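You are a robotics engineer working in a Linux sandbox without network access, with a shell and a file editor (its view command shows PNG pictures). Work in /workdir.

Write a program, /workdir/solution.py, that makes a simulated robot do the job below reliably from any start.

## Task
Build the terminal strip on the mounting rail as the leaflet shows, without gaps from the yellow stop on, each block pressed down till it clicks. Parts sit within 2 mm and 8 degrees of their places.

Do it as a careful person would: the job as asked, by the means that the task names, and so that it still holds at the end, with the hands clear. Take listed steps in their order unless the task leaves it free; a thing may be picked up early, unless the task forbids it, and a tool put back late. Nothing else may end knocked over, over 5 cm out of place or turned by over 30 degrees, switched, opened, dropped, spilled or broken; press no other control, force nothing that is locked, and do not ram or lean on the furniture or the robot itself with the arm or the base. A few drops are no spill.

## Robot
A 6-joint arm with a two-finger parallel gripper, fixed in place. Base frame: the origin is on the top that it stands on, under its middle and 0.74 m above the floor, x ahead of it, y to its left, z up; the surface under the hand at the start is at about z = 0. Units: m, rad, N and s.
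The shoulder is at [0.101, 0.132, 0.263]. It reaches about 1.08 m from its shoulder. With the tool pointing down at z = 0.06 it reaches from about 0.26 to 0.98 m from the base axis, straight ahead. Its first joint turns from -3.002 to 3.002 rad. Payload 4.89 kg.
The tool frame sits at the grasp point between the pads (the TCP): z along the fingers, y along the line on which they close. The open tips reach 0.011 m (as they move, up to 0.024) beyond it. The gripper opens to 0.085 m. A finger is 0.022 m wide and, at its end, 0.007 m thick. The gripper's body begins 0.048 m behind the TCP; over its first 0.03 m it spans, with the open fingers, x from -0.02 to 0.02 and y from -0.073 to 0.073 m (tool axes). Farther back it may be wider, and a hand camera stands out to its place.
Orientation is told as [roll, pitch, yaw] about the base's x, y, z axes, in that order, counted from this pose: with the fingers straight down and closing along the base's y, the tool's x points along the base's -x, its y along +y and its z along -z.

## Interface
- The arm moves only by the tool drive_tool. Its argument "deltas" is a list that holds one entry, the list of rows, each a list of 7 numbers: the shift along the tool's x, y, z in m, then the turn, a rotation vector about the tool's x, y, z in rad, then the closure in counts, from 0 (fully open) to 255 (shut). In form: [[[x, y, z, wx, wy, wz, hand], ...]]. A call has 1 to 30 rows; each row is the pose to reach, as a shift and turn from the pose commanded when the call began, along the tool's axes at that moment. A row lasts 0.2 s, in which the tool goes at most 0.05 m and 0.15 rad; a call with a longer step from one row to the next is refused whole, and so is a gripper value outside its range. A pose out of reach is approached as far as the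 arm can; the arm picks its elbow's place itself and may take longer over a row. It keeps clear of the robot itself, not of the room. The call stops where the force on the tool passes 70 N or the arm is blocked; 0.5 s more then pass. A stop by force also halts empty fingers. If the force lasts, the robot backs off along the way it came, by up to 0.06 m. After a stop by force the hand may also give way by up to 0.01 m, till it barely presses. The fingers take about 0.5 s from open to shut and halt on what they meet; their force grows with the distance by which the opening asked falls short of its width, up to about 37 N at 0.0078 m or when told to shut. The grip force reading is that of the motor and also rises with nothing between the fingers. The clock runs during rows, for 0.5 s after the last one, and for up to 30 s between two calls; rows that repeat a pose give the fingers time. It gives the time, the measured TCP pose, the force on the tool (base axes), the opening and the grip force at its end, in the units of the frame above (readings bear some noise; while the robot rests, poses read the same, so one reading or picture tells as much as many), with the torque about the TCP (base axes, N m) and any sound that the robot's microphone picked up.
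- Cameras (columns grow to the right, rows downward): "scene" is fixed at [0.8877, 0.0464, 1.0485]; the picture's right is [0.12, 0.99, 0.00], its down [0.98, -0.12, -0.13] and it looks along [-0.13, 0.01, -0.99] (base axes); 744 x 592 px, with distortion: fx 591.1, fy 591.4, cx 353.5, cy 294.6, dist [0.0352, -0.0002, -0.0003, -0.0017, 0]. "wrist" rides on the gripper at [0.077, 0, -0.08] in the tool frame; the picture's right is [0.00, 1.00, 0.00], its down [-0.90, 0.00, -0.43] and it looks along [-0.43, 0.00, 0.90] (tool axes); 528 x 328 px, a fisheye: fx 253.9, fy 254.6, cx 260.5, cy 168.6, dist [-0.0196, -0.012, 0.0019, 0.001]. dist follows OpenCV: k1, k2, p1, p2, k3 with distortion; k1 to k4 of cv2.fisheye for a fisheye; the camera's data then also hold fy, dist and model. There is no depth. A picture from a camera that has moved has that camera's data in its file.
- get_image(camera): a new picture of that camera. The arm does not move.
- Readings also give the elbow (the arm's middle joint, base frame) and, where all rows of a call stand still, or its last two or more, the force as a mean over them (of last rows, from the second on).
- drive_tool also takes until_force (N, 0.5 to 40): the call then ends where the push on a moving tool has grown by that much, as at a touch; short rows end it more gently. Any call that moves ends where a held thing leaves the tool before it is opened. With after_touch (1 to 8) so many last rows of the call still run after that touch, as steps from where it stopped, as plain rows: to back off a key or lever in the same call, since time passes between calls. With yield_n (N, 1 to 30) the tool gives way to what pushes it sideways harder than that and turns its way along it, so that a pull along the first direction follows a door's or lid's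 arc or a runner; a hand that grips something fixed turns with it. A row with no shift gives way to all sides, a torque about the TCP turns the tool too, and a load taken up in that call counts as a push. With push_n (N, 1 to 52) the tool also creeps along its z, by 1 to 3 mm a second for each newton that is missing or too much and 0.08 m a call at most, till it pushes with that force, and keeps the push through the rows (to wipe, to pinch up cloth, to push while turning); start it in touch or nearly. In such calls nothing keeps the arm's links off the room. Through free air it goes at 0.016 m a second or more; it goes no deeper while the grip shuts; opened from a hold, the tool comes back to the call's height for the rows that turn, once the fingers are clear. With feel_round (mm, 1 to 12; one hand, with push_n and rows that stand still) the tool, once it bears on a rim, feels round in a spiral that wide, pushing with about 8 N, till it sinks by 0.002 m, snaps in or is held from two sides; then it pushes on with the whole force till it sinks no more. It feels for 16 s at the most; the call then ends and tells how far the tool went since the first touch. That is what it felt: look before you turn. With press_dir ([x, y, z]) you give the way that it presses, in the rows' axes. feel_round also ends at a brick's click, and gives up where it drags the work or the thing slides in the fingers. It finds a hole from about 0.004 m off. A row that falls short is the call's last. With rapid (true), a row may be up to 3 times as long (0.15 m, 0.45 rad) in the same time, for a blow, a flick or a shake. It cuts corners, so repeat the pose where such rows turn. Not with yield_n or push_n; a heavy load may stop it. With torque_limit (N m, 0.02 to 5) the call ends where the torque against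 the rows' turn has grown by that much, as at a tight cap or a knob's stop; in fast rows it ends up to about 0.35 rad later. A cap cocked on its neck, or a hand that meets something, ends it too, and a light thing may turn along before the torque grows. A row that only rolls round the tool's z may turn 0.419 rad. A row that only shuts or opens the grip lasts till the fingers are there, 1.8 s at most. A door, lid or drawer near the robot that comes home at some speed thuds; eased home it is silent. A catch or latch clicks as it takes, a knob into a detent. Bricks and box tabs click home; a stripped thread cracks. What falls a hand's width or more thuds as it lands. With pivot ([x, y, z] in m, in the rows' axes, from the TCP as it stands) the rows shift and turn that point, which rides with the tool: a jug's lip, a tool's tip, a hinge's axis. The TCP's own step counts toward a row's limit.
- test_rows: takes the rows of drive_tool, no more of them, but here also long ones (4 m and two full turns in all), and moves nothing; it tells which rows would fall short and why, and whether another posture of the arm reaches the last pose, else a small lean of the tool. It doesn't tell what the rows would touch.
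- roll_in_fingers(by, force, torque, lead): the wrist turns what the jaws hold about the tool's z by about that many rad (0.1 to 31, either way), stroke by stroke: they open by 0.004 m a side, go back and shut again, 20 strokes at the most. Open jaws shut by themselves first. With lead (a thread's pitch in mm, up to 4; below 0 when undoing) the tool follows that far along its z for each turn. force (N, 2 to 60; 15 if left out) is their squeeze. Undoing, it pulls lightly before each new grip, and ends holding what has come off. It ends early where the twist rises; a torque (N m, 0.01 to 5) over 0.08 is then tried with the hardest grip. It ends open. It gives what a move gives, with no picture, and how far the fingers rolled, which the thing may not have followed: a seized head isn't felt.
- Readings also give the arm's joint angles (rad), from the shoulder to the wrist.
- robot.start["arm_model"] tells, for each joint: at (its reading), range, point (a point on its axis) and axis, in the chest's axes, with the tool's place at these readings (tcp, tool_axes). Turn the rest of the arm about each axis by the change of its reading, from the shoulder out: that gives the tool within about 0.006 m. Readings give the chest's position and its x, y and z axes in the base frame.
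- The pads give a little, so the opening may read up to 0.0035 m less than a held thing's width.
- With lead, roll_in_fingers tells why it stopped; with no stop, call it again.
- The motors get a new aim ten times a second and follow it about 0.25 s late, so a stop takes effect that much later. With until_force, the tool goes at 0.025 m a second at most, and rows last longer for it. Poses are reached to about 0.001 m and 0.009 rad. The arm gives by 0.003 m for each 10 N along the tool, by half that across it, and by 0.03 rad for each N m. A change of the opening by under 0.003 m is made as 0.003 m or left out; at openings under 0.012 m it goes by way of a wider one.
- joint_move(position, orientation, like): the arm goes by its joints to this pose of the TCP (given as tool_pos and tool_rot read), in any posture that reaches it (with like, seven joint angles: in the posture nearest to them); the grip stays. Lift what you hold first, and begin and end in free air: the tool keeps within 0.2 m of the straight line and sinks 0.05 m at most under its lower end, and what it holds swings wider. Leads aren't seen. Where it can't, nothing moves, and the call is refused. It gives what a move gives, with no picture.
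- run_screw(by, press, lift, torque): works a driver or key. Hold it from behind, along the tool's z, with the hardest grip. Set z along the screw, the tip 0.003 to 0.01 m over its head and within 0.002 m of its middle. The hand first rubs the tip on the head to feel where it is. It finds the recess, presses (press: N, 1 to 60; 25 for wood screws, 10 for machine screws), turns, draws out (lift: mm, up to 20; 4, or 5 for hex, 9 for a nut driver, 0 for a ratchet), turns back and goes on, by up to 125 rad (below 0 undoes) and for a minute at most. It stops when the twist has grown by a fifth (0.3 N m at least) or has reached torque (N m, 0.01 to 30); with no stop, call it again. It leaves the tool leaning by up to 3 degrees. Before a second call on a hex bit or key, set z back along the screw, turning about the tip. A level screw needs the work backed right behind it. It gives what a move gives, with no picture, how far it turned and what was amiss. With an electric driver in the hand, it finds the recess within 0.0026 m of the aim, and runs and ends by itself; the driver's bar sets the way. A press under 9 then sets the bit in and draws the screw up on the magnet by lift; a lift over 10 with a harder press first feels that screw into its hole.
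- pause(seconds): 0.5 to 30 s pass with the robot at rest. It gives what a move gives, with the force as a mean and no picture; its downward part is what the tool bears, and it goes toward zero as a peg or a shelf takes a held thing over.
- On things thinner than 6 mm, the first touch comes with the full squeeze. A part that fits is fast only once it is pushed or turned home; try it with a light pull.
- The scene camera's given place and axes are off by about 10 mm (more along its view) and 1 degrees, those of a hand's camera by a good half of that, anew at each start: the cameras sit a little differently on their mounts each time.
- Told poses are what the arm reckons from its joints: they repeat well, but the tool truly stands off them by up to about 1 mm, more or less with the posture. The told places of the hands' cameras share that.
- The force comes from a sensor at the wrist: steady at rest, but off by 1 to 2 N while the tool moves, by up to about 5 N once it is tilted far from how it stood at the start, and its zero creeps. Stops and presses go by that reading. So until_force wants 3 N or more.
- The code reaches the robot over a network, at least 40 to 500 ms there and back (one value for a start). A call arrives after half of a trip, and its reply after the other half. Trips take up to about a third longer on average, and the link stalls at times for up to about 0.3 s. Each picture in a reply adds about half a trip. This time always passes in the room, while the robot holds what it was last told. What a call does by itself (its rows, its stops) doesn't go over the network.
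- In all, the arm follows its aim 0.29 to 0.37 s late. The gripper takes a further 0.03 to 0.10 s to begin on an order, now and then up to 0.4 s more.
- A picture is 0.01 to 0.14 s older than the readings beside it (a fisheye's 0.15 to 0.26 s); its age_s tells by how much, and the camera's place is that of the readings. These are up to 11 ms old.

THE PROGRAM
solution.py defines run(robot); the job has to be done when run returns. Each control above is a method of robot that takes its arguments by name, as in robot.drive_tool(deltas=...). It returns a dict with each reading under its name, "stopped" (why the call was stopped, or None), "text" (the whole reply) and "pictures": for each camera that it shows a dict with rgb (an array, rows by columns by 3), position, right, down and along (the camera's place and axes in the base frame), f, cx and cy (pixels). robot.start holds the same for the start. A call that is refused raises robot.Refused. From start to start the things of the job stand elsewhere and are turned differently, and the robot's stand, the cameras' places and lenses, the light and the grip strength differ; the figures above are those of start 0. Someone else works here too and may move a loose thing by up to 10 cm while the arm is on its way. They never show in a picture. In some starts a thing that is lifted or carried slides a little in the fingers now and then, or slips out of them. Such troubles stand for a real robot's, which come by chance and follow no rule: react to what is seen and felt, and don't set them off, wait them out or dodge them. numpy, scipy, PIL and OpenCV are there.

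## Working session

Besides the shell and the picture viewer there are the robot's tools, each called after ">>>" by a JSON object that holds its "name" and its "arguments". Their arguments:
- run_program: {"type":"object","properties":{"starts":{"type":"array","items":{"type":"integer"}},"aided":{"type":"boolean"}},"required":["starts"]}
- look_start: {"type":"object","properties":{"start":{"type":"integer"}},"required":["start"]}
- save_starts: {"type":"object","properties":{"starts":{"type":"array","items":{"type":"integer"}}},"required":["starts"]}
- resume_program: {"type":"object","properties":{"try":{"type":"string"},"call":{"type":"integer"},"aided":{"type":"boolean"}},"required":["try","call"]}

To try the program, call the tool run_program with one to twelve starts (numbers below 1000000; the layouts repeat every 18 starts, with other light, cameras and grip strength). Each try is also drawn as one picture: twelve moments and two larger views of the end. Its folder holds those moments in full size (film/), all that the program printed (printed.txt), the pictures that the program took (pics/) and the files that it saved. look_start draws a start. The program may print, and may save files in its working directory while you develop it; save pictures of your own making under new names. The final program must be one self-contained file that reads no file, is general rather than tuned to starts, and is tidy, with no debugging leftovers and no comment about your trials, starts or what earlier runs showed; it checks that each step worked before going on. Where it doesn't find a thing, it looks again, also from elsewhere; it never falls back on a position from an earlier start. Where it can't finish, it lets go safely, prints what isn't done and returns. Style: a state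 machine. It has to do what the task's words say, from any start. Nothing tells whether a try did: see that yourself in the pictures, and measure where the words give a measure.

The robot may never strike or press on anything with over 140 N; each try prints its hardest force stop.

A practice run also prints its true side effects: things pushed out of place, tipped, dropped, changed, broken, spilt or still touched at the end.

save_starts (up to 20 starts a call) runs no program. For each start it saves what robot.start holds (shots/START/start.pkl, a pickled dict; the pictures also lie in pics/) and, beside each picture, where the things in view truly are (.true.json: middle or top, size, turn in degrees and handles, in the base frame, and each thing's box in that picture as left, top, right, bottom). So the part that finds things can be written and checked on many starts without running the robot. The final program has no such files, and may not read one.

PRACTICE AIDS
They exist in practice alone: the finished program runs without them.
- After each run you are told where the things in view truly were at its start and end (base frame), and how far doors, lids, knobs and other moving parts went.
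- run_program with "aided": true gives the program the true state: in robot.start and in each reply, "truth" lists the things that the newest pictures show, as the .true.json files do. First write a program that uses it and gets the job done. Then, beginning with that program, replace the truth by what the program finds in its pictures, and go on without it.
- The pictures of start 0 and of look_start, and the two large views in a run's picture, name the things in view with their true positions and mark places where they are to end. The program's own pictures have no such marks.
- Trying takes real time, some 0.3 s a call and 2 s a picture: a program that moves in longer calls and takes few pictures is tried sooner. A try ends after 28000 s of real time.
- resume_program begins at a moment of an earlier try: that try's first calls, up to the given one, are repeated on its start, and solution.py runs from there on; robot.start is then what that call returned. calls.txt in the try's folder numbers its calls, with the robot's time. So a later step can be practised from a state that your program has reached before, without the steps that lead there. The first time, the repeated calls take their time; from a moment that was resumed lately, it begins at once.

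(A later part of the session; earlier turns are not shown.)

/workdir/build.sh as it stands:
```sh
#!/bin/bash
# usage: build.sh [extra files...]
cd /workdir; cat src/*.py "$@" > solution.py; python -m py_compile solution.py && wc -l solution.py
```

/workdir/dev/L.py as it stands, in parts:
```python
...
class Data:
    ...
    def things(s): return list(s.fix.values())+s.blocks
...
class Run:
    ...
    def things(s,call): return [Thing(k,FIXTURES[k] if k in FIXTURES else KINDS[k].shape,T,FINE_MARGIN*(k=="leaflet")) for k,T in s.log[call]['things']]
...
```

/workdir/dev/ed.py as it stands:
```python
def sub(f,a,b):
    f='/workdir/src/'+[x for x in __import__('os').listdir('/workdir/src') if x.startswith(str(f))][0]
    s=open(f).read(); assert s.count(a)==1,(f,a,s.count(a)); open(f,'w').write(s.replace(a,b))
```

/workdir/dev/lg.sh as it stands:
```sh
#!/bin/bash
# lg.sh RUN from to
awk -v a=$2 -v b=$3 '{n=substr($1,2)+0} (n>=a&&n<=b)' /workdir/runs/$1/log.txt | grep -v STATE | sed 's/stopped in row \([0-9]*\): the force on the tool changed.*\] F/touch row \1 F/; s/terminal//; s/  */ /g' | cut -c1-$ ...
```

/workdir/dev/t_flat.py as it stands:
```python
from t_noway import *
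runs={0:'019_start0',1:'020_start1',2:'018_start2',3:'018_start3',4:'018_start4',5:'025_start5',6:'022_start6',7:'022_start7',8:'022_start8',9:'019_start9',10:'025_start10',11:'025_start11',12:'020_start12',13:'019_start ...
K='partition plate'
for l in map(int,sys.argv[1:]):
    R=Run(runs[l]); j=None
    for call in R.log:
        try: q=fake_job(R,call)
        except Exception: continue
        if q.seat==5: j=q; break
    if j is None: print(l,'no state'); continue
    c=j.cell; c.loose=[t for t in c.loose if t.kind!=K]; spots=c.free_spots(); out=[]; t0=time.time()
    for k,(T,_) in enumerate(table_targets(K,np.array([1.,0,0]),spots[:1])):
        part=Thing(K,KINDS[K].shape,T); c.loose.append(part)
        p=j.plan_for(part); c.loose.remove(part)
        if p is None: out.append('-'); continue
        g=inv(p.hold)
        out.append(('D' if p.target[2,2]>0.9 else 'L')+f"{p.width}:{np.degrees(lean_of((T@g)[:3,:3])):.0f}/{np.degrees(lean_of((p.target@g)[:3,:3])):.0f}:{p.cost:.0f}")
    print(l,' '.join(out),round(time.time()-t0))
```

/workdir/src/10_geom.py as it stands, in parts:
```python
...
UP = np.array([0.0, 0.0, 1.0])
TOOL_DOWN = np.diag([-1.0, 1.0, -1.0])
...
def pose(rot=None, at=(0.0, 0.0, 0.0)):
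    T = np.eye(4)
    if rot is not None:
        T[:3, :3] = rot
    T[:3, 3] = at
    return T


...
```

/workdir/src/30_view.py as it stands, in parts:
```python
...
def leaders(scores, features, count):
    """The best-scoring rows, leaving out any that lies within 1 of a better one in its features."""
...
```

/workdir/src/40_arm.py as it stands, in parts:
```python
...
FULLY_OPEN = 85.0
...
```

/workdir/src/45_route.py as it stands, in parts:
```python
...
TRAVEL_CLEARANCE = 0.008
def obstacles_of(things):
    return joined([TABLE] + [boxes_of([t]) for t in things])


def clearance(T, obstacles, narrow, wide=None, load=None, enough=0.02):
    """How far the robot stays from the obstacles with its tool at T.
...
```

```bash
cd /workdir && cat > dev/t.py <<'E'
from ed import sub
sub(60,"""        return spots[leaders(scores, spots / 0.1, 3)]
""","""        obstacles = obstacles_of(self.things())

        def cramped(spot):
            return clearance(pose(TOOL_DOWN, spot + 0.1 * UP), obstacles, FULLY_OPEN) < TRAVEL_CLEARANCE

        return sorted(spots[leaders(scores, spots / 0.1, 8)], key=cramped)[:3]
""")
E
python dev/t.py; python dev/t_flat.py 10 6 7; cat src/30_view.py src/35_fit.py src/37_parts.py
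```

```text
10 D34:30/60:8 D34:45/45:8 L34:0/0:20 D56:30/60:10 D34:30/60:8 D34:30/60:8 L34:0/0:20 L34:0/0:20 3
6 D34:30/60:8 D34:30/60:8 D34:30/60:8 L34:0/0:20 D34:30/60:8 D34:30/60:8 L34:0/0:20 L34:0/0:20 3
7 L34:0/0:20 L34:0/0:20 D34:30/60:8 D34:30/60:8 D34:30/60:8 D56:30/60:10 L34:0/0:20 L34:0/0:20 4
# ------------------------------------------------------------------ pictures


class Mount:
    """The small correction of a camera's told pose, in the camera's own frame."""

    def __init__(self):
        self.T = np.eye(4)


class View:
    """A picture with its camera. Colours are scaled so that the table has its usual colour."""

    def __init__(self, picture, mount, robot=()):
        axes = np.array([picture["right"], picture["down"], picture["along"]], float).T
        self.told = pose(Rotation.from_matrix(axes).as_matrix(), picture["position"])
        self.mount, self.robot = mount, list(robot)
        self.fisheye = picture["model"] == "fisheye"
        self.K = np.array([[picture["f"], 0, picture["cx"]], [0, picture["fy"], picture["cy"]], [0, 0, 1]])
        self.dist = np.array(picture["dist"], float)
        raw = np.asarray(picture["rgb"], np.float32)
        self.height, self.width = raw.shape[:2]
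        self.valid = np.zeros(raw.shape[:2], bool)
        self.valid[4:-4, 4:-4] = True
        if self.fisheye:
            rows, columns = np.indices(raw.shape[:2])
            self.valid &= np.hypot(columns - self.K[0, 2], rows - self.K[1, 2]) < 0.93 * self.K[0, 0]
        self.rgb = raw * (np.array(PAINTS["table"]) / self.table_colour(raw)).astype(np.float32)

    def table_colour(self, raw):
        """The commonest bright, warm colour."""
        pixels = raw[self.valid][::7]
        pixels = pixels[pixels.sum(1) > 200]
        if len(pixels) < 50:
            return np.array(PAINTS["table"], float)
        hues = tint(pixels)[:, :2]
        warm = (np.abs(hues - tint(PAINTS["table"])[:2]) < 0.06).all(1)
        if warm.sum() > 50:
            pixels, hues = pixels[warm], hues[warm]
        tries = hues[::max(1, len(hues) // 60)]
        near = np.linalg.norm(hues[None] - tries[:, None], axis=2) < 0.012
        return np.median(pixels[near[near.sum(1).argmax()]], axis=0)

    @property
    def T(self):
        return self.told @ self.mount.T

    @property
    def eye(self):
        return self.T[:3, 3]

    def project(self, points):
        T = self.T
        x, y, z = np.moveaxis((np.asarray(points, float) - T[:3, 3]) @ T[:3, :3], -1, 0)
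        if self.fisheye:
            r = np.hypot(x, y) + 1e-12
            angle = np.minimum(np.arctan2(r, z), 1.4)
            scale = angle * np.polyval([*self.dist[::-1], 1], angle ** 2) / r
            a, b = x * scale, y * scale
        else:
            x, y = (np.clip(c / np.maximum(z, 1e-3), -3, 3) for c in (x, y))
            k1, k2, p1, p2, k3 = self.dist
            r2 = x * x + y * y
            scale = 1 + r2 * (k1 + r2 * (k2 + r2 * k3))
            a = x * scale + 2 * p1 * x * y + p2 * (r2 + 2 * x * x)
            b = y * scale + p1 * (r2 + 2 * y * y) + 2 * p2 * x * y
        return np.stack([self.K[0, 0] * a + self.K[0, 2], self.K[1, 1] * b + self.K[1, 2]], -1)

    def rays(self, pixels):
        pixels = np.asarray(pixels, float).reshape(-1, 1, 2)
        undistort = cv2.fisheye.undistortPoints if self.fisheye else cv2.undistortPoints
        flat = undistort(pixels, self.K, self.dist).reshape(-1, 2)
        return unit(np.c_[flat, np.ones(len(flat))] @ self.T[:3, :3].T)

    def at_height(self, pixels, z):
        rays = self.rays(pixels)
        return self.eye + rays * ((z - self.eye[2]) / np.minimum(rays[:, 2], -0.05))[:, None]

    def index(self, pixels):
        """Rows and columns of these pixels, held inside the picture."""
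        return (np.clip(np.rint(pixels[..., 1]), 0, self.height - 1).astype(int),
                np.clip(np.rint(pixels[..., 0]), 0, self.width - 1).astype(int))

    def shows(self, pixels):
        return self.valid[self.index(pixels)]

    def own_rays(self):
        """The rays of all pixels, in the camera's frame."""
        pixels = np.indices((self.height, self.width))[::-1].reshape(2, -1).T
        return (self.rays(pixels) @ self.T[:3, :3]).reshape(self.height, self.width, 3)

    def rendered(self, things, window=np.s_[:, :]):
        """What each pixel of the window should show of these things and the robot."""
        rays = self.own_rays[window]
        hits = cast(things + self.robot, self.eye, rays.reshape(-1, 3) @ self.T[:3, :3].T)
        return Hits(*(field.reshape(*rays.shape[:2], *field.shape[1:]) for field in hits))

    def pixel_size(self, point):
        return np.linalg.norm(point - self.eye) / self.K[0, 0]


def tint(rgb):
    """Two hue coordinates, which shade hardly changes, and the log of the brightness."""
    rgb = np.asarray(rgb, np.float32)
    total = rgb.sum(-1) + 60
    return np.stack([(rgb[..., 0] - rgb[..., 1]) / total, (rgb[..., 1] - rgb[..., 2]) / total, np.log(total)], -1)


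# Lights, each a factor on the paint's colour and the share of the table's colour that the face mirrors.
LEVEL_LIGHTS = ((1.0, 0), (0.72, 0))
UPRIGHT_LIGHTS = ((0.72, 0), (np.array([0.75, 0.71, 0.64]), 0), (SIDE_LIGHT, 0), (0.7 * SIDE_LIGHT, 0), (0.5, 0),
                  (SIDE_LIGHT, 0.08), (SIDE_LIGHT, 0.2))


def mismatch(tints, colour, lights=LEVEL_LIGHTS + UPRIGHT_LIGHTS):
    """How unlike the colour these tints are under the best of the lights, in squared spreads."""
    best = np.inf
    for light, gloss in lights:
        want = tint(np.array(colour) * light + np.array(PAINTS["table"]) * gloss)
        spread = 0.007 + 0.2 * max(0, np.linalg.norm(want[:2]) - 0.05) + 0.012 * max(0, 6.2 - want[2])
        best = np.minimum(best, (((tints - want) / np.array([spread, spread, 0.2], np.float32)) ** 2).sum(-1))
    return best


def likeness(rgb, paint):
    """From 0 to 1, how much these colours look like the paint."""
    return np.exp(-mismatch(tint(rgb), PAINTS[paint]) / 6)


def peaks(field, radius, count, least):
    """The highest local maxima of a picture-sized field, as pixels."""
    size = 2 * max(1, int(radius)) + 1
    rows, columns = np.nonzero((field >= cv2.dilate(field, np.ones((size, size), np.uint8))) & (field > least))
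    order = np.argsort(-field[rows, columns])[:count]
    return np.c_[columns, rows][order].astype(float)


# ------------------------------------------- finding the board, trays and leaflet

# Patches of colour from which a search starts: point (mm), paint and radius (mm).
ANCHORS = {
    "board": [((-71, 0, 43), "yellow", 8), ((0, 30, 8), "board", 10)],
    "first tray": [((66, 48, 40), "blue", 8), ((22, -48, 40), "red", 8)],
    "second tray": [((22, 48, 40), "blue", 8), ((-22, -48, 40), "orange", 6)],
    "leaflet": [((131, 22, 39), "ink", 22), ((-20, 22, 39), "ink", 22), ((-153, 113, 196), "ink", 12)],
}


def contrast_space(rgb):
    have = tint(rgb)
    return have * np.array([4, 4, 1], np.float32)


@functools.lru_cache(maxsize=None)
def probe_of(name, blur):
    """Points on and round a fixture as seen from above, with their colours blurred by so many mm."""
    things = stocked(name, np.eye(4))
    shape = things[0].shape
    rim = 0 if name == "leaflet" else 0.014
    xs, ys = (np.arange(shape.low[a] - rim, shape.high[a] + rim, 2 * MM) for a in (0, 1))
    grid = np.stack(np.meshgrid(xs, ys, [0.0]), -1).reshape(-1, 3)
    eye = shape.middle + 30 * UP
    rays = unit(grid - eye)
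    hits = cast(things, eye, rays)
    blurred = cv2.GaussianBlur(hits.colour.reshape(len(ys), len(xs), 3), (0, 0), blur / 2).reshape(-1, 3)
    keep = []
    for colour in np.unique(hits.colour, axis=0):
        rows = np.flatnonzero((hits.colour == colour).all(1) & ((hits.thing >= 0) | (rim > 0)))
        keep += list(np.random.default_rng(0).permutation(rows)[:int(1.3 * len(rows) ** 0.55)])
    return (eye + rays * hits.far[:, None])[keep], contrast_space(blurred[keep])


def correlate(view, picture, valid, probe, places):
    """How well the probe's colours match the picture with the fixture at each (x, y, yaw)."""
    points, colours = probe
    c, s = np.cos(places[:, 2:]), np.sin(places[:, 2:])
    world = np.stack([places[:, :1] + c * points[:, 0] - s * points[:, 1],
                      places[:, 1:2] + s * points[:, 0] + c * points[:, 1],
                      np.broadcast_to(points[:, 2], (len(places), len(points)))], -1)
    index = view.index(view.project(world))
    seen = valid[index][..., None].astype(np.float32)
    count = seen.sum(1, keepdims=True) + 1e-3
    have, want = (seen * (v - (v * seen).sum(1, keepdims=True) / count) for v in (picture[index], colours))
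    norm = np.sqrt(((have ** 2).sum((1, 2)) + 0.01 * len(points)) * (want ** 2).sum((1, 2))) + 1e-6
    return (have * want).sum((1, 2)) / norm * (count[:, 0, 0] / len(points)) ** 0.35


def leaders(scores, features, count):
    """The best-scoring rows, leaving out any that lies within 1 of a better one in its features."""
    order = np.argsort(-scores)
    chosen = []
    while len(order) and len(chosen) < count:
        chosen.append(order[0])
        order = order[np.linalg.norm(features[order] - features[order[0]], axis=1) > 1]
    return chosen


def anchored_places(view, valid, name):
    """Places (x, y, yaw) that put one of the fixture's anchors on a patch of its colour."""
    pixel = view.eye[2] / view.K[0, 0]
    yaws = np.radians(np.arange(0, 360, 7.5))
    places = [np.zeros((1, 3))]
    for point, paint, radius in ANCHORS[name]:
        x, y, z = np.array(point) * MM
        field = cv2.GaussianBlur((likeness(view.rgb, paint) * valid).astype(np.float32), (0, 0),
                                 0.7 * radius * MM / pixel)
        for spot in peaks(field, 2 * radius * MM / pixel, 14, 0.03):
            at = view.at_height(spot, z)[0]
            places.append(np.c_[at[0] - x * np.cos(yaws) + y * np.sin(yaws),
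                                at[1] - x * np.sin(yaws) - y * np.cos(yaws), yaws])
    return np.vstack(places)


def search_fixture(view, name, others=(), near=None):
    """The best pose of a fixture in one picture, and its score (1 is perfect).

    What the other things cover is left out; near is a rough pose, if one is known.
    """
    valid = view.valid & (view.rendered(list(others)).thing < 0)
    random = np.random.default_rng(0)
    if near is None:
        places = anchored_places(view, valid, name)
    else:
        places = [*near[:2, 3], heading(near)] + random.uniform(-1, 1, (1500, 3)) * [0.05, 0.05, 0.15]
    pixel = view.eye[2] / view.K[0, 0]
    for blur, keep, spread in ((7, 30, 10), (5, 16, 6), (4, 10, 4), (3, 6, 3), (2, 3, 2), (1.5, 2, 1), (1.5, 1, 0)):
        picture = contrast_space(cv2.GaussianBlur(view.rgb, (0, 0), max(0.6, blur * MM / pixel)))
        scores = correlate(view, picture, valid, probe_of(name, blur), places)
        features = np.c_[places[:, :2] / 0.02, np.cos(places[:, 2]) / 0.2, np.sin(places[:, 2]) / 0.2]
        best = places[leaders(scores, features, keep)]
        jitter = random.normal(size=(60, len(best), 3)) * spread * np.array([MM, MM, 0.007])
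        places = np.vstack([best, (best + jitter).reshape(-1, 3)])
    x, y, yaw = best[0]
    return shift(x, y) @ turn(0, 0, yaw), float(scores.max())
# ------------------------------------------------------ fitting poses to edges

# Edge points of a thing (in its own frame) and the lines on which a view shows them.
Marks = namedtuple("Marks", "view thing points pixels normals weights")


def expected_edges(view, thing, others, margin=1.5):
    """The thing's edge points that this view should show as a clean step in colour."""
    points = carry(thing.T, thing.shape.points)
    pixels = view.project(points)
    along = view.project(points + 1e-4 * thing.shape.tangents @ thing.T[:3, :3].T) - pixels
    rows = np.flatnonzero(view.shows(pixels) & (np.linalg.norm(along, axis=1) > 0.3e-4 / view.pixel_size(thing.middle)))
    if len(rows) == 0:
        return rows, pixels[rows], pixels[rows], np.zeros((0, 3))
    pixels, normals = pixels[rows], unit(along[rows]) @ np.array([[0, 1], [-1, 0]])
    beside = pixels + normals * np.array([-margin, -0.15, 0.15, margin])[:, None, None]
    hits = cast([thing] + others + view.robot, view.eye, view.rays(beside))
    colours, far = shaded(hits).reshape(4, -1, 3), hits.far.reshape(4, -1)
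    behind = far[1:3] - np.linalg.norm(points[rows] - view.eye, axis=1)
    slack = 0.4 * MM + 0.6 * view.pixel_size(thing.middle)
    steps = colours[2] - colours[1]
    size = np.linalg.norm(steps, axis=1)
    clutter = np.linalg.norm(colours[0] - colours[1], axis=1) + np.linalg.norm(colours[3] - colours[2], axis=1)
    on_robot = (hits.thing.reshape(4, -1) > len(others)).any(0)
    good = (np.abs(behind.min(0)) < slack) & (size > 22) & (clutter < 0.35 * size) & ~on_robot
    return rows[good], pixels[good], normals[good], steps[good]


def find_edges(view, thing, others, reach):
    """Looks up to reach pixels to either side of each expected edge point for its step."""
    rows, pixels, normals, steps = expected_edges(view, thing, others)
    if len(rows) == 0:
        return Marks(view, thing, steps, pixels, normals, np.zeros(0))
    offsets = np.arange(-reach - 1.5, reach + 1.51, 0.5)
    across = pixels[:, None] + normals[:, None] * offsets[:, None]
    along = normals[:, None, ::-1] * [1, -1]
    profile = sum(cv2.remap(view.rgb, (across + k * along).astype(np.float32), None, cv2.INTER_CUBIC)
                  for k in (-1, 0, 1)) / 3
    rise = np.einsum("nkc,nc->nk", profile[:, 3:] - profile[:, :-3], unit(steps))
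    at = (offsets[3:] + offsets[:-3])[1:-1] / 2
    before, middle, after = rise[:, :-2], rise[:, 1:-1], rise[:, 2:]
    scores = middle * np.exp(-0.5 * (at / reach) ** 2) * ((middle >= before) & (middle >= after))
    best = np.arange(len(rows)), scores.argmax(1)
    bend = np.minimum(before[best] - 2 * middle[best] + after[best], -1e-6)
    offset = at[best[1]] + np.clip(0.25 * (before[best] - after[best]) / bend, -0.25, 0.25)
    weights = np.where(scores[best] > 0, np.clip((middle[best] - 5) / 20, 0, 1), 0)
    return Marks(view, thing, thing.shape.points[rows], pixels + normals * offset[:, None], normals, weights)


def misses(marks):
    """By how many pixels each edge point misses its line."""
    return ((marks.view.project(carry(marks.thing.T, marks.points)) - marks.pixels) * marks.normals).sum(1)


def vouched(marks, thing):
    """The marks that fit their own picture, handed over to another estimate of the same thing."""
    return marks._replace(thing=thing, weights=marks.weights / (1 + (misses(marks) / 0.6) ** 2))


def edge_support(all_marks, tolerance=1.0):
    """The share of the expected edge points that are found where they should be."""
    found = sum((m.weights * np.exp(-0.5 * (misses(m) / tolerance) ** 2)).sum() for m in all_marks)
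    return found / (sum(len(m.weights) for m in all_marks) + 5)


class Freedom:
    """Things that move as one, or a camera's mount, and how far they may stray (mm and rad)."""
< truncated lines 306-345 >
...pread for f in freedoms])
    strayed = np.concatenate([f.strayed for f in freedoms]) / spread
    slopes, miss = np.vstack(slopes) * spread, np.concatenate([misses(m) for m in all_marks])
    weights = np.concatenate([m.weights for m in all_marks])
    change = np.zeros(len(spread))
    for k in range(10):
        trust = weights / (1 + ((miss + slopes @ change) / max(finest, 0.6 * reach * 0.75 ** k)) ** 2)
        change = -np.linalg.solve(slopes.T @ (slopes * trust[:, None]) + np.eye(len(spread)),
                                  slopes.T @ (trust * miss) + strayed)
    for freedom, twist in zip(freedoms, (change * spread).reshape(-1, 6)):
        freedom.move(twist)


def fit(views, freedom, others, reaches):
    """Fits things that move as one to the edges in these views; returns the last edges found."""
    things = freedom.members
    for reach in reaches:
        marks = [find_edges(view, thing, [t for t in things if t is not thing] + others, reach)
                 for view in views for thing in things]
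        adjust(marks, [freedom], reach)
    return marks
# ---------------------------------------------------- finding the loose parts

SIGHT_LINES = unit(np.array([p for p in itertools.product(np.linspace(-1, 1, 7), repeat=3) if max(map(abs, p)) == 1]))
DEEP_SHADE = 2.5        # the mismatch charged for taking a level face to be as dark as an upright one
Skin = namedtuple("Skin", "points normals areas paints visible")


@functools.lru_cache(maxsize=None)
def skin_of(kind):
    """Patches that cover a part, and from which of the sight lines each can be seen."""
    shape = KINDS[kind].shape
    patches = []
    for k, axis, sign in itertools.product(range(len(shape.pieces)), range(3), (-1, 1)):
        low, high = shape.lows[k], shape.highs[k]
        counts = np.ceil((high - low) / (shape.radius / 7)).astype(int)
        counts[axis] = 1
        cell = (high - low) / counts
        points = low + (np.indices(counts).reshape(3, -1).T + 0.5) * cell
        points[:, axis] = (high if sign > 0 else low)[axis]
        normal, area = sign * np.eye(3)[axis], np.prod(np.delete(cell, axis))
        bare = shape.inside(points)[:, k] & ~shape.inside(points + 2e-5 * normal).any(1) & (area > 2 * MM ** 2)
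        patches += [(point, normal, area, shape.pieces[k].paint) for point in points[bare]]
    points, normals, areas, paints = map(np.array, zip(*patches))
    visible = [shape.cast(eye, unit(points - eye))[0] > np.linalg.norm(points - eye, axis=1) - 0.5 * MM
               for eye in shape.middle + SIGHT_LINES * 0.2]
    return Skin(points - shape.middle, normals, areas, paints, np.array(visible))


class Evidence:
    """How much a view's pixels speak for each paint, and against what the known things would show."""

    def __init__(self, view, known, centre=None, radius=None):
        self.view, self.corner, window = view, np.zeros(2, int), np.s_[:, :]
        if centre is not None:
            middle = np.array(view.index(view.project(centre)))[::-1]
            half = int(radius / view.pixel_size(centre))
            self.corner = np.maximum(middle - half, 0)
            window = np.s_[self.corner[1]:middle[1] + half, self.corner[0]:middle[0] + half]
        self.tints = tint(cv2.GaussianBlur(view.rgb[window], (0, 0), 0.6))
        self.valid, self.maps = view.valid[window], {}
        hits = view.rendered(known, window)
        self.far, self.thing = hits.far, hits.thing
        self.expected = np.full(self.valid.shape, 12.0, np.float32)
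        for colour in PAINTS.values():
            painted = (hits.colour == colour).all(-1)
            there, upright = (cv2.dilate(mask.astype(np.uint8), np.ones((3, 3), np.uint8)) > 0
                              for mask in (painted, painted & (hits.normal[..., 2] < 0.7)))
            unlike = np.minimum(mismatch(self.tints[there], colour, LEVEL_LIGHTS),
                                mismatch(self.tints[there], colour, UPRIGHT_LIGHTS) + DEEP_SHADE * ~upright[there])
            self.expected[there] = np.minimum(self.expected[there], unlike)

    def of(self, paint, level=True):
        """From -1 to 1 for each pixel, for a level or an upright face of this paint."""
        if (paint, level) not in self.maps:
            unlike = mismatch(self.tints, PAINTS[paint], LEVEL_LIGHTS if level else UPRIGHT_LIGHTS)
            self.maps[paint, level] = np.tanh((self.expected - np.minimum(unlike, 12)) / 5) * self.valid
        return self.maps[paint, level]

    def index(self, points):
        pixels = np.rint(self.view.project(points)).astype(int) - self.corner
        height, width = self.valid.shape
        return np.clip(pixels[..., 1], 0, height - 1), np.clip(pixels[..., 0], 0, width - 1)

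    def cover(self, kind, rots, middles, blur):
        """For each pose of the part: the evidence summed over the area that it shows, and that area."""
        skin = skin_of(kind)
        towards = np.einsum("nji,nj->ni", rots, unit(self.view.eye - middles))
        weights = np.maximum(towards @ skin.normals.T, 0) * skin.areas * skin.visible[(towards @ SIGHT_LINES.T).argmax(1)]
        n, k = np.nonzero(weights)
        points = middles[n] + np.einsum("nij,nj->ni", rots[n], skin.points[k])
        index = self.index(points)
        weights = weights[n, k] * (np.linalg.norm(points - self.view.eye, axis=1) < self.far[index] + 4 * MM)
        values, levelness = np.zeros(len(n)), np.clip(1.4 * (rots[:, 2] @ skin.normals.T)[n, k] - 0.2, 0, 1)
        for paint, level in itertools.product(set(skin.paints), (True, False)):
            field = cv2.GaussianBlur(self.of(paint, level), (0, 0), blur / self.view.pixel_size(middles[0]))
            values += field[index] * (skin.paints == paint)[k] * (levelness if level else 1 - levelness)
        return np.bincount(n, weights * values, len(rots)), np.bincount(n, weights * self.valid[index], len(rots))


class Ground:
    """The heights of the known things round a point."""

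    def __init__(self, known, centre, radius):
        self.size = 2 * int(radius / MM) + 1
        self.corner = centre[:2] - self.size // 2 * MM
        spots = self.corner + np.indices((self.size, self.size)).reshape(2, -1).T * MM
        eye = centre + 30 * UP
        rays = unit(np.c_[spots, np.zeros(len(spots))] - eye)
        hits = cast(known, eye, rays)
        heights = np.where(hits.thing < 0, 0, eye[2] + rays[:, 2] * hits.far).reshape(self.size, self.size)
        self.low, self.high = cv2.erode(heights, np.ones((5, 5))), cv2.dilate(heights, np.ones((5, 5)))

    def index(self, points):
        return tuple(np.moveaxis(np.clip(np.rint((points[..., :2] - self.corner) / MM), 0, self.size - 1).astype(int), -1, 0))

    @staticmethod
    def hull(kind):
        shape = KINDS[kind].shape
        return np.vstack([skin_of(kind).points[::2], shape.corners - shape.middle])

    def lowered(self, kind, rots, middles):
        """The middles at which the part touches the ground in these attitudes."""
        points = middles[:, None] + self.hull(kind) @ rots.transpose(0, 2, 1)
        return middles + np.outer((self.low[self.index(points)] - points[..., 2]).max(1), UP)

    def bears(self, thing):
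        """From 0 to 1, how likely the part is to rest like this. It may lie on something unknown."""
        points = thing.middle + self.hull(thing.kind) @ thing.T[:3, :3].T
        sunk = max(0, (self.low[self.index(points)] - points[:, 2]).max())
        room = points[:, 2] - self.high[self.index(points)]
        afloat = max(0, room.min())
        touching = (points[room < afloat + 1.5 * MM, :2] - thing.middle[:2]) / MM
        overhang = max(0, -cv2.pointPolygonTest(cv2.convexHull(touching.astype(np.float32)), (0, 0), True)) * MM
        return (0.6 + 0.4 / (1 + (afloat / 0.004) ** 2 + (overhang / 0.006) ** 2)) / (1 + (sunk / 0.005) ** 2)


def attitudes(steps):
    """Rotations that point the part's axes, mixed in these steps, upward (half turns about its z aside)."""
    signed = sorted({*steps, *(-s for s in steps)})
    ups = [p for p in itertools.product(steps, signed, signed) if max(map(abs, p)) == 1 and (p[0] > 0 or p[1] >= 0)
           and (len(steps) > 2 or sum(map(abs, p)) == 1)]
    rights = [Rotation.align_vectors([UP], [unit(np.array(up, float))])[0] for up in ups]
    return np.array([(Rotation.from_rotvec(yaw * UP) * right).as_matrix()
                     for right in rights for yaw in np.radians(np.arange(0, 360, 15))])


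RESTING, LEANING = attitudes((0, 1)), attitudes((0, 0.4, 1))
Sighting = namedtuple("Sighting", "thing score fill support")


def best_poses(kind, evidences, rots, middles, freedom, count, ground=None):
    """Climbs from these poses to those that the colours favour most, by random steps within the freedom."""
    random = np.random.default_rng(0)
    for blur, keep, share in ((2.5, 10 * count, 1), (2, 6 * count, 0.7), (1.5, 4 * count, 0.5), (1, 2 * count, 0.35),
                              (1, count, 0.25), (0.7, count, 0.15), (0.7, count, 0)):
        if ground:
            middles = ground.lowered(kind, rots, middles)
        scores = sum(e.cover(kind, rots, middles, blur * MM)[0] for e in evidences)
        across = np.einsum("ni,nj->nij", rots[:, :, 0], rots[:, :, 0]).reshape(-1, 9)
        best = leaders(scores, np.c_[middles / 0.008, rots[:, :, 2] / 0.45, across / 0.6], keep)
        steps = random.normal(size=(240 * count // keep, len(best), 6)) * freedom.spread * share
        steps[0] = 0
        turns = Rotation.from_rotvec(steps[..., 3:].reshape(-1, 3) @ freedom.axes.T).as_matrix()
        rots = turns @ np.tile(rots[best], (len(steps), 1, 1))
        middles = (middles[best] + steps[..., :3] @ freedom.axes.T).reshape(-1, 3)
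    return [pose(rot, middle) @ shift(*-KINDS[kind].shape.middle) for rot, middle in zip(rots, middles[:len(best)])]


def judged(thing, evidences, known, shifts, turns, axes=None, reaches=(3, 2, 1.5)):
    """Fits the part to the edges, and tells how well colours and edges then bear it out."""
    marks = fit([e.view for e in evidences], Freedom([thing], shifts, turns, axes), known, reaches)
    total, area = np.sum([e.cover(thing.kind, thing.T[None, :3, :3], thing.middle[None], 0.5 * MM)
                          for e in evidences], axis=0)[:, 0]
    support = edge_support(marks)
    return Sighting(thing, max(total + 0.15 * area, 0) * support ** 1.5, total / (area + 1e-5), support)


def locate_part(kind, views, known, near, within, guesses=()):
    """The best sighting of a part that lies, stands or leans near this point."""
    shape, paint = KINDS[kind].shape, KINDS[kind].paint
    evidences = [Evidence(view, known, near, within + shape.radius + 0.015) for view in views]
    ground = Ground(known, near, within + shape.radius + 0.01)
    steps = np.arange(-within, within + MM, 2 * MM)
    grid = np.stack(np.meshgrid(near[0] + steps, near[1] + steps, np.arange(2 * MM, 1.6 * shape.radius, 3 * MM)), -1)
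    grid = grid.reshape(-1, 3)
    grid[:, 2] += ground.low[ground.index(grid)]
    blobs = [cv2.GaussianBlur(np.maximum(e.of(paint), 0), (0, 0), 0.3 * shape.radius / e.view.pixel_size(near))[e.index(grid)]
             for e in evidences]
    spots = grid[leaders(np.prod(np.array(blobs) + 0.02, axis=0), grid[:, :2] / (0.45 * shape.radius), 5)]
    sightings = []

    def attempt(poses, rise, tilt, favour):
        for T in poses:
            seen = judged(Thing(kind, shape, T), evidences, known, (3, 3, rise), (tilt, tilt, 0.15), reaches=(4, 3, 2, 1.5))
            sightings.append(seen._replace(score=seen.score * favour * ground.bears(seen.thing)))
        return max(sightings, key=lambda s: s.score)

    def starts(rots, middles, tilt, ground):
        return best_poses(kind, evidences, np.tile(rots, (len(middles), 1, 1)), np.repeat(middles, len(rots), 0),
                          Freedom([], 4, (tilt, tilt, 0.2)), 4, ground)

    best = attempt(starts(RESTING, spots, 0.001, ground), 0.1, 0.001, 1.0)
    best = attempt([best.thing.T, *guesses, *starts(LEANING, spots[:1], 0.15, ground)], 0.3, 0.15, 0.8)
    if len(views) > 1:
        afloat = starts(LEANING, spots[:1], 0.15, None) if best.support < 0.6 else []
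        best = attempt([best.thing.T, *afloat], 4, 0.15, 0.78)
    return best


def relocate_part(thing, view, known):
    """The best sighting of a part close to where it was, and resting as it did."""
    evidences = [Evidence(view, known, thing.middle, thing.shape.radius + 0.025)]
    freedom = Freedom([], (2, 2, 0.01), (0.001, 0.001, 0.06))
    poses = best_poses(thing.kind, evidences, thing.T[None, :3, :3], thing.middle[None], freedom, 1)
    return max((judged(Thing(thing.kind, thing.shape, T), evidences, known, (3, 3, 0.05), (0.001, 0.001, 0.1))
                for T in [thing.T] + poses), key=lambda s: s.score)


def gainsays(view, thing, known):
    """Whether the view should show the part's edges, and does not."""
    marks = fit([view], Freedom([Thing(thing.kind, thing.shape, thing.T)], (1, 1, 0.1), 0.005), known, (2, 1.5))
    return len(marks[0].weights) > 15 and edge_support(marks) < 0.3


def locate_held(load, view, tool, known, way):
    """The best sighting of the part in the hand, which may have slid this way (tool axes).

    The wrist camera hardly shows a shift along its line of sight, so only that one way is left free.
    """
    axes = tool[:3, :3] @ np.c_[np.cross((0, 1, 0), way), (0, 1, 0), way]
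    evidences = [Evidence(view, known, carry(tool, load.middle), load.shape.radius + 0.03)]
    sightings = []
    for slide in (0, -2, 2, 4, 6, 8, 10, 12.5, 15):
        thing = Thing(load.kind, load.shape, tool @ shift(*slide * MM * way) @ load.T)
        seen = judged(thing, evidences, known, (0.01, 0.01, 1), 1e-4, axes, (2, 1.5))
        sightings.append(seen._replace(score=seen.support + 0.3 * seen.fill - 0.005 * abs(slide)))
    return max(sightings, key=lambda s: s.score)


def hints_of(kind, evidence, known):
    """Points at which a view shows a patch of the part's colour that nothing known explains, with strengths."""
    view, shape = evidence.view, KINDS[kind].shape
    size = 0.22 * shape.radius / view.pixel_size(view.at_height(view.K[:2, 2], 0)[0])
    unread = [k for k, thing in enumerate(known + view.robot) if thing.kind in ("leaflet", "hand", "arm")]
    free = cv2.dilate(np.isin(evidence.thing, unread).astype(np.uint8), np.ones((9, 9), np.uint8)) == 0
    field = np.maximum(np.maximum(*(evidence.of(KINDS[kind].paint, level) for level in (True, False))) - 0.2, 0)
    field = (cv2.GaussianBlur(field * free, (0, 0), size) - 1.3 * cv2.GaussianBlur(field, (0, 0), 5 * size)) * free
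    pixels = peaks(field, 4 * size, 6, 0.04)
    if len(pixels) == 0:
        return []
    index = view.index(pixels)
    rays = view.rays(pixels)
    points = view.eye + rays * (np.minimum(evidence.far[index], 2.0) - 0.7 * shape.radius)[:, None]
    return list(zip(field[index], points))
```

```bash
cd /workdir && ./build.sh dev/r_dev.py dev/r_drop.py
```

```text
2158 solution.py
```

>>> {"name": "run_program", "arguments": {"starts": [45,50,36,38,39], "aided": true}}

```text
start 45: the program ran to its end; ended at 1297 s after 680 calls; force stops 0; side effects: none; picture: runs/028_start45/film.png
truly, at the start (base frame, m): jumper bridge middle [0.668, 0.66, 0.014], turned 80.0 degrees; white group marker middle [0.865, 0.527, 0.015], turned 107.0 degrees; jumper bridge middle [0.518, 0.449, 0.014], turned 32.0 degrees; yellow group marker middle [0.63, 0.371, 0.013], turned 142.0 degrees; end stop middle [0.787, 0.549, 0.03], turned -133.0 degrees; grey terminal middle [0.727, 0.485, 0.033], turned -133.0 degrees; grey terminal middle [0.686, 0.583, 0.033], turned -133.0 degrees; grey terminal middle [0.523, 0.143, 0.033], turned -108.0 degrees; earth terminal middle [0.757, 0.517, 0.033], turned -133.0 degrees; partition plate middle [0.432, 0.172, 0.037], turned -108.0 degrees; red terminal middle [0.656, 0.55, 0.033], turned -133.0 degrees; red terminal middle [0.536, 0.185, 0.033], turned -108.0 degrees; blue terminal middle [0.697, 0.453, 0.033], turned -133.0 degrees; blue terminal middle [0.509, 0.101, 0.033], turned -108.0 degrees; earth terminal middle [0.496, 0.059, 0.033], turned -108.0 degrees; end stop middle [0.418, 0.13, 0.03], turned -108.0 degrees
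truly, at the end (base frame, m): jumper bridge middle [0.668, 0.66, 0.014], turned 80.0 degrees; white group marker middle [0.865, 0.527, 0.015], turned 107.0 degrees; jumper bridge middle [0.505, 0.468, 0.004], turned 39.0 degrees; yellow group marker middle [0.276, 0.502, 0.005], turned 135.0 degrees; end stop middle [0.6, 0.402, 0.044], turned -135.0 degrees; grey terminal middle [0.592, 0.394, 0.046], turned -135.0 degrees; grey terminal middle [0.583, 0.385, 0.046], turned -135.0 degrees; grey terminal middle [0.574, 0.377, 0.046], turned 45.0 degrees; earth terminal middle [0.566, 0.368, 0.046], turned -135.0 degrees; partition plate middle [0.56, 0.362, 0.051], turned -135.0 degrees; red terminal middle [0.546, 0.348, 0.046], turned 45.0 degrees; red terminal middle [0.554, 0.356, 0.046], turned -135.0 degrees; blue terminal middle [0.537, 0.339, 0.046], turned -135.0 degrees; blue terminal middle [0.528, 0.331, 0.046], turned -135.0 degrees; earth terminal middle [0.52, 0.322, 0.046], turned -135.0 degrees; end stop middle [0.401, 0.502, 0.022], turned -90.0 degrees
#64 Setback: the end stop is not between the jaws
#141 Setback: the grey terminal is not between the jaws
#218 Setback: the partition plate is not where it was
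#252 Setback: the red terminal is not between the jaws
#309 Setback: the red terminal is not between the jaws
#392 Setback: the blue terminal is not between the jaws
#468 Setback: the end stop is not where it was
#489 Setback: the end stop is not where it was
#510 Setback: the end stop is not where it was
#531 Setback: the end stop is not where it was
#552 Setback: the end stop is not where it was
#573 Setback: the end stop is not where it was
#594 Setback: the end stop is not where it was
#615 Setback: the end stop is not where it was
#636 Setback: the end stop is not where it was
#657 Setback: the end stop is not where it was
#678 Setback: the end stop is not where it was
#680 Not done. Still to be fitted: end stop, jumper, jumper, white marker, yellow marker.

start 50: the program ran to its end; ended at 1097 s after 529 calls; force stops 0; side effects: none; picture: runs/028_start50/film.png
truly, at the start (base frame, m): jumper bridge middle [0.634, 0.38, 0.022], turned 12.0 degrees; white group marker middle [0.429, 0.38, 0.015], turned -29.0 degrees; jumper bridge middle [0.448, 0.342, 0.014], turned -25.0 degrees; yellow group marker middle [0.452, 0.288, 0.015], turned 105.0 degrees; end stop middle [0.91, 0.48, 0.03], turned -140.0 degrees; grey terminal middle [0.842, 0.424, 0.033], turned -140.0 degrees; grey terminal middle [0.814, 0.526, 0.033], turned -140.0 degrees; grey terminal middle [0.419, 0.171, 0.033], turned -123.0 degrees; earth terminal middle [0.876, 0.452, 0.033], turned -140.0 degrees; partition plate middle [0.338, 0.222, 0.037], turned -123.0 degrees; red terminal middle [0.781, 0.497, 0.033], turned -140.0 degrees; red terminal middle [0.443, 0.208, 0.033], turned -123.0 degrees; blue terminal middle [0.809, 0.395, 0.033], turned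 -140.0 degrees; blue terminal middle [0.396, 0.133, 0.033], turned -123.0 degrees; earth terminal middle [0.372, 0.096, 0.033], turned -123.0 degrees; end stop middle [0.315, 0.185, 0.03], turned -123.0 degrees
truly, at the end (base frame, m): jumper bridge middle [0.533, 0.335, 0.072], turned 45.0 degrees; white group marker middle [0.6, 0.402, 0.067], turned 45.0 degrees; jumper bridge middle [0.55, 0.352, 0.072], turned 45.0 degrees; yellow group marker middle [0.512, 0.314, 0.067], turned -135.0 degrees; end stop middle [0.6, 0.402, 0.044], turned -135.0 degrees; grey terminal middle [0.592, 0.394, 0.046], turned -135.0 degrees; grey terminal middle [0.583, 0.385, 0.046], turned -135.0 degrees; grey terminal middle [0.575, 0.377, 0.046], turned -135.0 degrees; earth terminal middle [0.566, 0.368, 0.046], turned -135.0 degrees; partition plate middle [0.56, 0.362, 0.051], turned -135.0 degrees; red terminal middle [0.554, 0.356, 0.046], turned -135.0 degrees; red terminal middle [0.546, 0.348, 0.046], turned -135.0 degrees; blue terminal middle [0.537, 0.339, 0.046], turned -135.0 degrees; blue terminal middle [0.528, 0.33, 0.046], turned -135.0 degrees; earth terminal middle [0.52, 0.322, 0.046], turned -134.0 degrees; end stop middle [0.512, 0.314, 0.044], turned -135.0 degrees
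#64 Setback: the end stop is not between the jaws
#127 Setback: the grey terminal is not between the jaws
#198 Setback: the earth terminal is not between the jaws
#316 Setback: the blue terminal is not between the jaws
#432 Setback: the jumper is not between the jaws
#483 Setback: the white marker is not between the jaws
#529 The terminal strip is built.

start 36: the program ran to its end; ended at 1232 s after 609 calls; force stops 0; side effects: none; picture: runs/028_start36/film.png
truly, at the start (base frame, m): jumper bridge middle [0.441, -0.195, 0.014], turned 70.0 degrees; white group marker middle [0.646, -0.019, 0.009], turned 57.0 degrees; jumper bridge middle [0.767, 0.192, 0.014], turned -69.0 degrees; yellow group marker middle [0.885, 0.421, 0.015], turned -147.0 degrees; end stop middle [0.482, -0.122, 0.03], turned 57.0 degrees; grey terminal middle [0.531, -0.049, 0.033], turned 57.0 degrees; grey terminal middle [0.587, -0.138, 0.033], turned 57.0 degrees; grey terminal middle [0.796, 0.316, 0.033], turned 45.0 degrees; earth terminal middle [0.507, -0.086, 0.033], turned 57.0 degrees; partition plate middle [0.863, 0.247, 0.037], turned 45.0 degrees; red terminal middle [0.611, -0.102, 0.033], turned 57.0 degrees; red terminal middle [0.765, 0.285, 0.033], turned 45.0 degrees; blue terminal middle [0.555, -0.012, 0.033], turned 57.0 degrees; blue terminal middle [0.827, 0.346, 0.033], turned 45.0 degrees; earth terminal middle [0.859, 0.377, 0.033], turned 45.0 degrees; end stop middle [0.895, 0.278, 0.03], turned 45.0 degrees
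truly, at the end (base frame, m): jumper bridge middle [0.688, 0.108, 0.072], turned 45.0 degrees; white group marker middle [0.638, 0.058, 0.067], turned 44.0 degrees; jumper bridge middle [0.705, 0.125, 0.072], turned 45.0 degrees; yellow group marker middle [0.726, 0.146, 0.067], turned -135.0 degrees; end stop middle [0.726, 0.146, 0.044], turned 46.0 degrees; grey terminal middle [0.663, 0.083, 0.046], turned 45.0 degrees; grey terminal middle [0.654, 0.074, 0.046], turned 46.0 degrees; grey terminal middle [0.646, 0.066, 0.046], turned 46.0 degrees; earth terminal middle [0.718, 0.138, 0.046], turned 45.0 degrees; partition plate middle [0.677, 0.097, 0.051], turned 45.0 degrees; red terminal middle [0.683, 0.103, 0.046], turned 45.0 degrees; red terminal middle [0.692, 0.112, 0.046], turned 45.0 degrees; blue terminal middle [0.7, 0.12, 0.046], turned 45.0 degrees; blue terminal middle [0.709, 0.129, 0.046], turned -135.0 degrees; earth terminal middle [0.672, 0.092, 0.046], turned 45.0 degrees; end stop middle [0.638, 0.058, 0.044], turned 46.0 degrees
#72 Setback: the grey terminal is not between the jaws
#107 Setback: the grey terminal is not between the jaws
#137 Setback: the grey terminal is not where it was
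#182 Setback: the grey terminal is not where it was
#196 Setback: the grey terminal is not between the jaws
#209 Setback: the grey terminal is not between the jaws
#265 Setback: cannot find the grey terminal
#336 Setback: the red terminal is not between the jaws
#351 Setback: the red terminal is not between the jaws
#408 Setback: the blue terminal is not between the jaws
#491 Setback: the end stop is not between the jaws
#609 The terminal strip is built.

start 38: the program ran to its end; ended at 1012 s after 487 calls; force stops 0; side effects: none; picture: runs/028_start38/film.png
truly, at the start (base frame, m): jumper bridge middle [0.848, -0.43, 0.014], turned 35.0 degrees; white group marker middle [0.446, -0.436, 0.015], turned 72.0 degrees; jumper bridge middle [0.381, -0.223, 0.014], turned 178.0 degrees; yellow group marker middle [0.573, -0.271, 0.015], turned -137.0 degrees; end stop middle [0.798, -0.488, 0.03], turned 170.0 degrees; grey terminal middle [0.712, -0.473, 0.033], turned 170.0 degrees; grey terminal middle [0.771, -0.386, 0.033], turned 170.0 degrees; grey terminal middle [0.247, -0.512, 0.033], turned 170.0 degrees; earth terminal middle [0.755, -0.48, 0.033], turned 170.0 degrees; partition plate middle [0.263, -0.418, 0.037], turned 170.0 degrees; red terminal middle [0.728, -0.378, 0.033], turned 170.0 degrees; red terminal middle [0.29, -0.52, 0.033], turned 170.0 degrees; blue terminal middle [0.668, -0.465, 0.033], turned 170.0 degrees; blue terminal middle [0.204, -0.505, 0.033], turned 170.0 degrees; earth terminal middle [0.16, -0.497, 0.033], turned 170.0 degrees; end stop middle [0.22, -0.41, 0.03], turned 170.0 degrees
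truly, at the end (base frame, m): jumper bridge middle [0.464, -0.34, 0.072], turned 0.0 degrees; white group marker middle [0.558, -0.34, 0.067], turned 0.0 degrees; jumper bridge middle [0.488, -0.34, 0.072], turned 180.0 degrees; yellow group marker middle [0.434, -0.34, 0.067], turned 180.0 degrees; end stop middle [0.558, -0.34, 0.044], turned -180.0 degrees; grey terminal middle [0.523, -0.34, 0.046], turned 0.0 degrees; grey terminal middle [0.547, -0.34, 0.046], turned -179.0 degrees; grey terminal middle [0.535, -0.34, 0.046], turned -179.0 degrees; earth terminal middle [0.51, -0.34, 0.046], turned -180.0 degrees; partition plate middle [0.502, -0.34, 0.051], turned 0.0 degrees; red terminal middle [0.494, -0.34, 0.046], turned 180.0 degrees; red terminal middle [0.482, -0.34, 0.046], turned 179.0 degrees; blue terminal middle [0.457, -0.34, 0.046], turned 0.0 degrees; blue terminal middle [0.47, -0.34, 0.046], turned 180.0 degrees; earth terminal middle [0.445, -0.34, 0.046], turned -180.0 degrees; end stop middle [0.434, -0.34, 0.044], turned 0.0 degrees
#71 Setback: the grey terminal is not between the jaws
#141 Setback: the grey terminal is not between the jaws
#196 Setback: the partition plate is not between the jaws
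#250 Setback: the red terminal is not between the jaws
#284 Setback: the blue terminal is not between the jaws
#374 Setback: the end stop is not between the jaws
#487 The terminal strip is built.

start 39: the program ran to its end; ended at 1254 s after 616 calls; force stops 0; side effects: none; picture: runs/028_start39/film.png
truly, at the start (base frame, m): jumper bridge middle [0.683, 0.667, 0.022], turned 177.0 degrees; white group marker middle [0.657, 0.374, 0.015], turned -10.0 degrees; jumper bridge middle [0.406, 0.356, 0.014], turned 151.0 degrees; yellow group marker middle [0.532, 0.306, 0.015], turned 21.0 degrees; end stop middle [0.739, 0.608, 0.03], turned -120.0 degrees; grey terminal middle [0.695, 0.531, 0.033], turned -120.0 degrees; grey terminal middle [0.633, 0.617, 0.033], turned -120.0 degrees; grey terminal middle [0.389, 0.196, 0.033], turned -136.0 degrees; earth terminal middle [0.717, 0.569, 0.033], turned -120.0 degrees; partition plate middle [0.323, 0.266, 0.037], turned -136.0 degrees; red terminal middle [0.612, 0.578, 0.033], turned -120.0 degrees; red terminal middle [0.421, 0.226, 0.033], turned -136.0 degrees; blue terminal middle [0.673, 0.493, 0.033], turned -120.0 degrees; blue terminal middle [0.357, 0.166, 0.033], turned -136.0 degrees; earth terminal middle [0.325, 0.135, 0.033], turned -136.0 degrees; end stop middle [0.291, 0.235, 0.03], turned -136.0 degrees
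truly, at the end (base frame, m): jumper bridge middle [0.498, 0.37, 0.072], turned -135.0 degrees; white group marker middle [0.564, 0.437, 0.067], turned 45.0 degrees; jumper bridge middle [0.515, 0.388, 0.072], turned -135.0 degrees; yellow group marker middle [0.477, 0.349, 0.067], turned 45.0 degrees; end stop middle [0.564, 0.437, 0.044], turned -135.0 degrees; grey terminal middle [0.556, 0.429, 0.046], turned -135.0 degrees; grey terminal middle [0.548, 0.421, 0.046], turned -134.0 degrees; grey terminal middle [0.539, 0.412, 0.046], turned -135.0 degrees; earth terminal middle [0.53, 0.403, 0.046], turned -135.0 degrees; partition plate middle [0.525, 0.398, 0.051], turned 45.0 degrees; red terminal middle [0.519, 0.392, 0.046], turned -135.0 degrees; red terminal middle [0.51, 0.383, 0.046], turned -135.0 degrees; blue terminal middle [0.502, 0.375, 0.046], turned -135.0 degrees; blue terminal middle [0.493, 0.366, 0.046], turned 45.0 degrees; earth terminal middle [0.484, 0.357, 0.046], turned -135.0 degrees; end stop middle [0.476, 0.349, 0.044], turned 45.0 degrees
#50 Setback: the end stop is not between the jaws
#148 Setback: the earth terminal is not between the jaws
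#183 Setback: the partition plate is not between the jaws
#225 Setback: the move was stopped: stopped in row 21: the held thing left the tool; the commanded pose is now the measured one
#333 Setback: the blue terminal is not between the jaws
#416 Setback: the end stop is not between the jaws
#496 Setback: the jumper is not between the jaws
#514 Setback: the jumper had to be pushed into the open
#525 Setback: the jumper had to be pushed into the open
#616 The terminal strip is built.
```

```bash
cd /workdir && dev/lg.sh 028_start45 425 512 170 | grep -v "^#[0-9]* push\|reply" | head -60
```

```text
#428 TRUTH blue [0.36, 0.418, 0.025] -135 0
#428 inspect blue [-0.236 0.568 -0.002] 0.00337 0.00108 0.796 0.871
#428 plan blue 28.4 [ 7.1 0. 61.12] 5.69e-05 0.00222 1.74 [0.528 0.331 0.022] 1
#431 gripped 28.1 [-0.13 -0.39 0.74]
#435 INHAND blue [ 0.3 0.1 -0.3] tilt 0 0
#435 held blue [-0. -0. -0.66] 1.03 0.781 0.801
#439 sunk [0.46 0. 1.24] [ 0.197 -0.017 1.113] False
#448 inspect earth [-0.095 0.037 0.001] 0.00158 0.000884 0.743 0.827
#448 plan earth 28.4 [ 7.1 0. 61.12] 0.00162 0.00222 1.77 [0.52 0.322 0.022] 1
#451 gripped 28.1 [0.46 0.08 1.82]
#455 INHAND earth [ 0. -0.4 0.1] tilt 0 0
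#455 held earth [-0. -0.001 0.196] 0.971 0.863 0.712
#459 sunk [-0.11 -0.75 1.16] [ 0.124 -0.217 0.939] False
#468 inspect end stop [11.02 -0.82 0.01] 0.0292 0.000185 0.69 0.585
#468 Setback: the end stop is not where it was
#471 hint black 0.359 [0.496 0.15 0.029]
#473 glimpse end stop [0.492 0.151 0.03 ] 0.000355 0.871 0.896 []
#475 examined end stop [0.492 0.151 0.03 ] [ 0.004 0.89 -0.456] 0.000887 0.844 0.78
#475 plan end stop 9.8 [ 0. 16.24 19.5 ] 0.474 0 18.8 [0.381 0.602 0.025] 2.22e-16
#478 gripped 10.1 [-0.05 0.02 0.35]
#482 INHAND end stop [-0.2 -0.4 0.2] tilt 89 90
#482 held end stop [-0.04 0. 0.164] 0.822 0.842 0.569
#484 sunk [-0.23 0.13 0.96] [-0.13 -0.237 0.331] False
#489 TRUTH end stop [0.414, 0.602, 0.022] -89 117
#489 inspect end stop [4.26 0.57 0. ] 0.04 0.000277 0.803 0.707
#489 Setback: the end stop is not where it was
#492 hint black 0.321 [0.402 0.601 0.018]
#494 glimpse end stop [0.413 0.602 0.023] 0.000354 0.838 0.901 []
#496 examined end stop [0.414 0.602 0.022] [ 0.002 0.891 -0.455] 0.00108 0.855 0.877
#496 plan end stop 9.8 [ 0. 16.24 25. ] 0.472 0 18.7 [0.367 0.503 0.025] 2.22e-16
#499 gripped 10.1 [-0.5 0.42 1.22]
#503 INHAND end stop [-0.4 0.3 -0.1] tilt 90 90
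#503 held end stop [-0.12 -0.002 0.501] 0.77 0.813 0.526
#505 sunk [-0.59 0.62 1.16] [0.574 0.135 0.186] False
#510 TRUTH end stop [0.401, 0.503, 0.022] -90 117
#510 inspect end stop [ 4.58 0.36 -0.01] 0.00191 0.00026 0.784 0.687
#510 Setback: the end stop is not where it was
```

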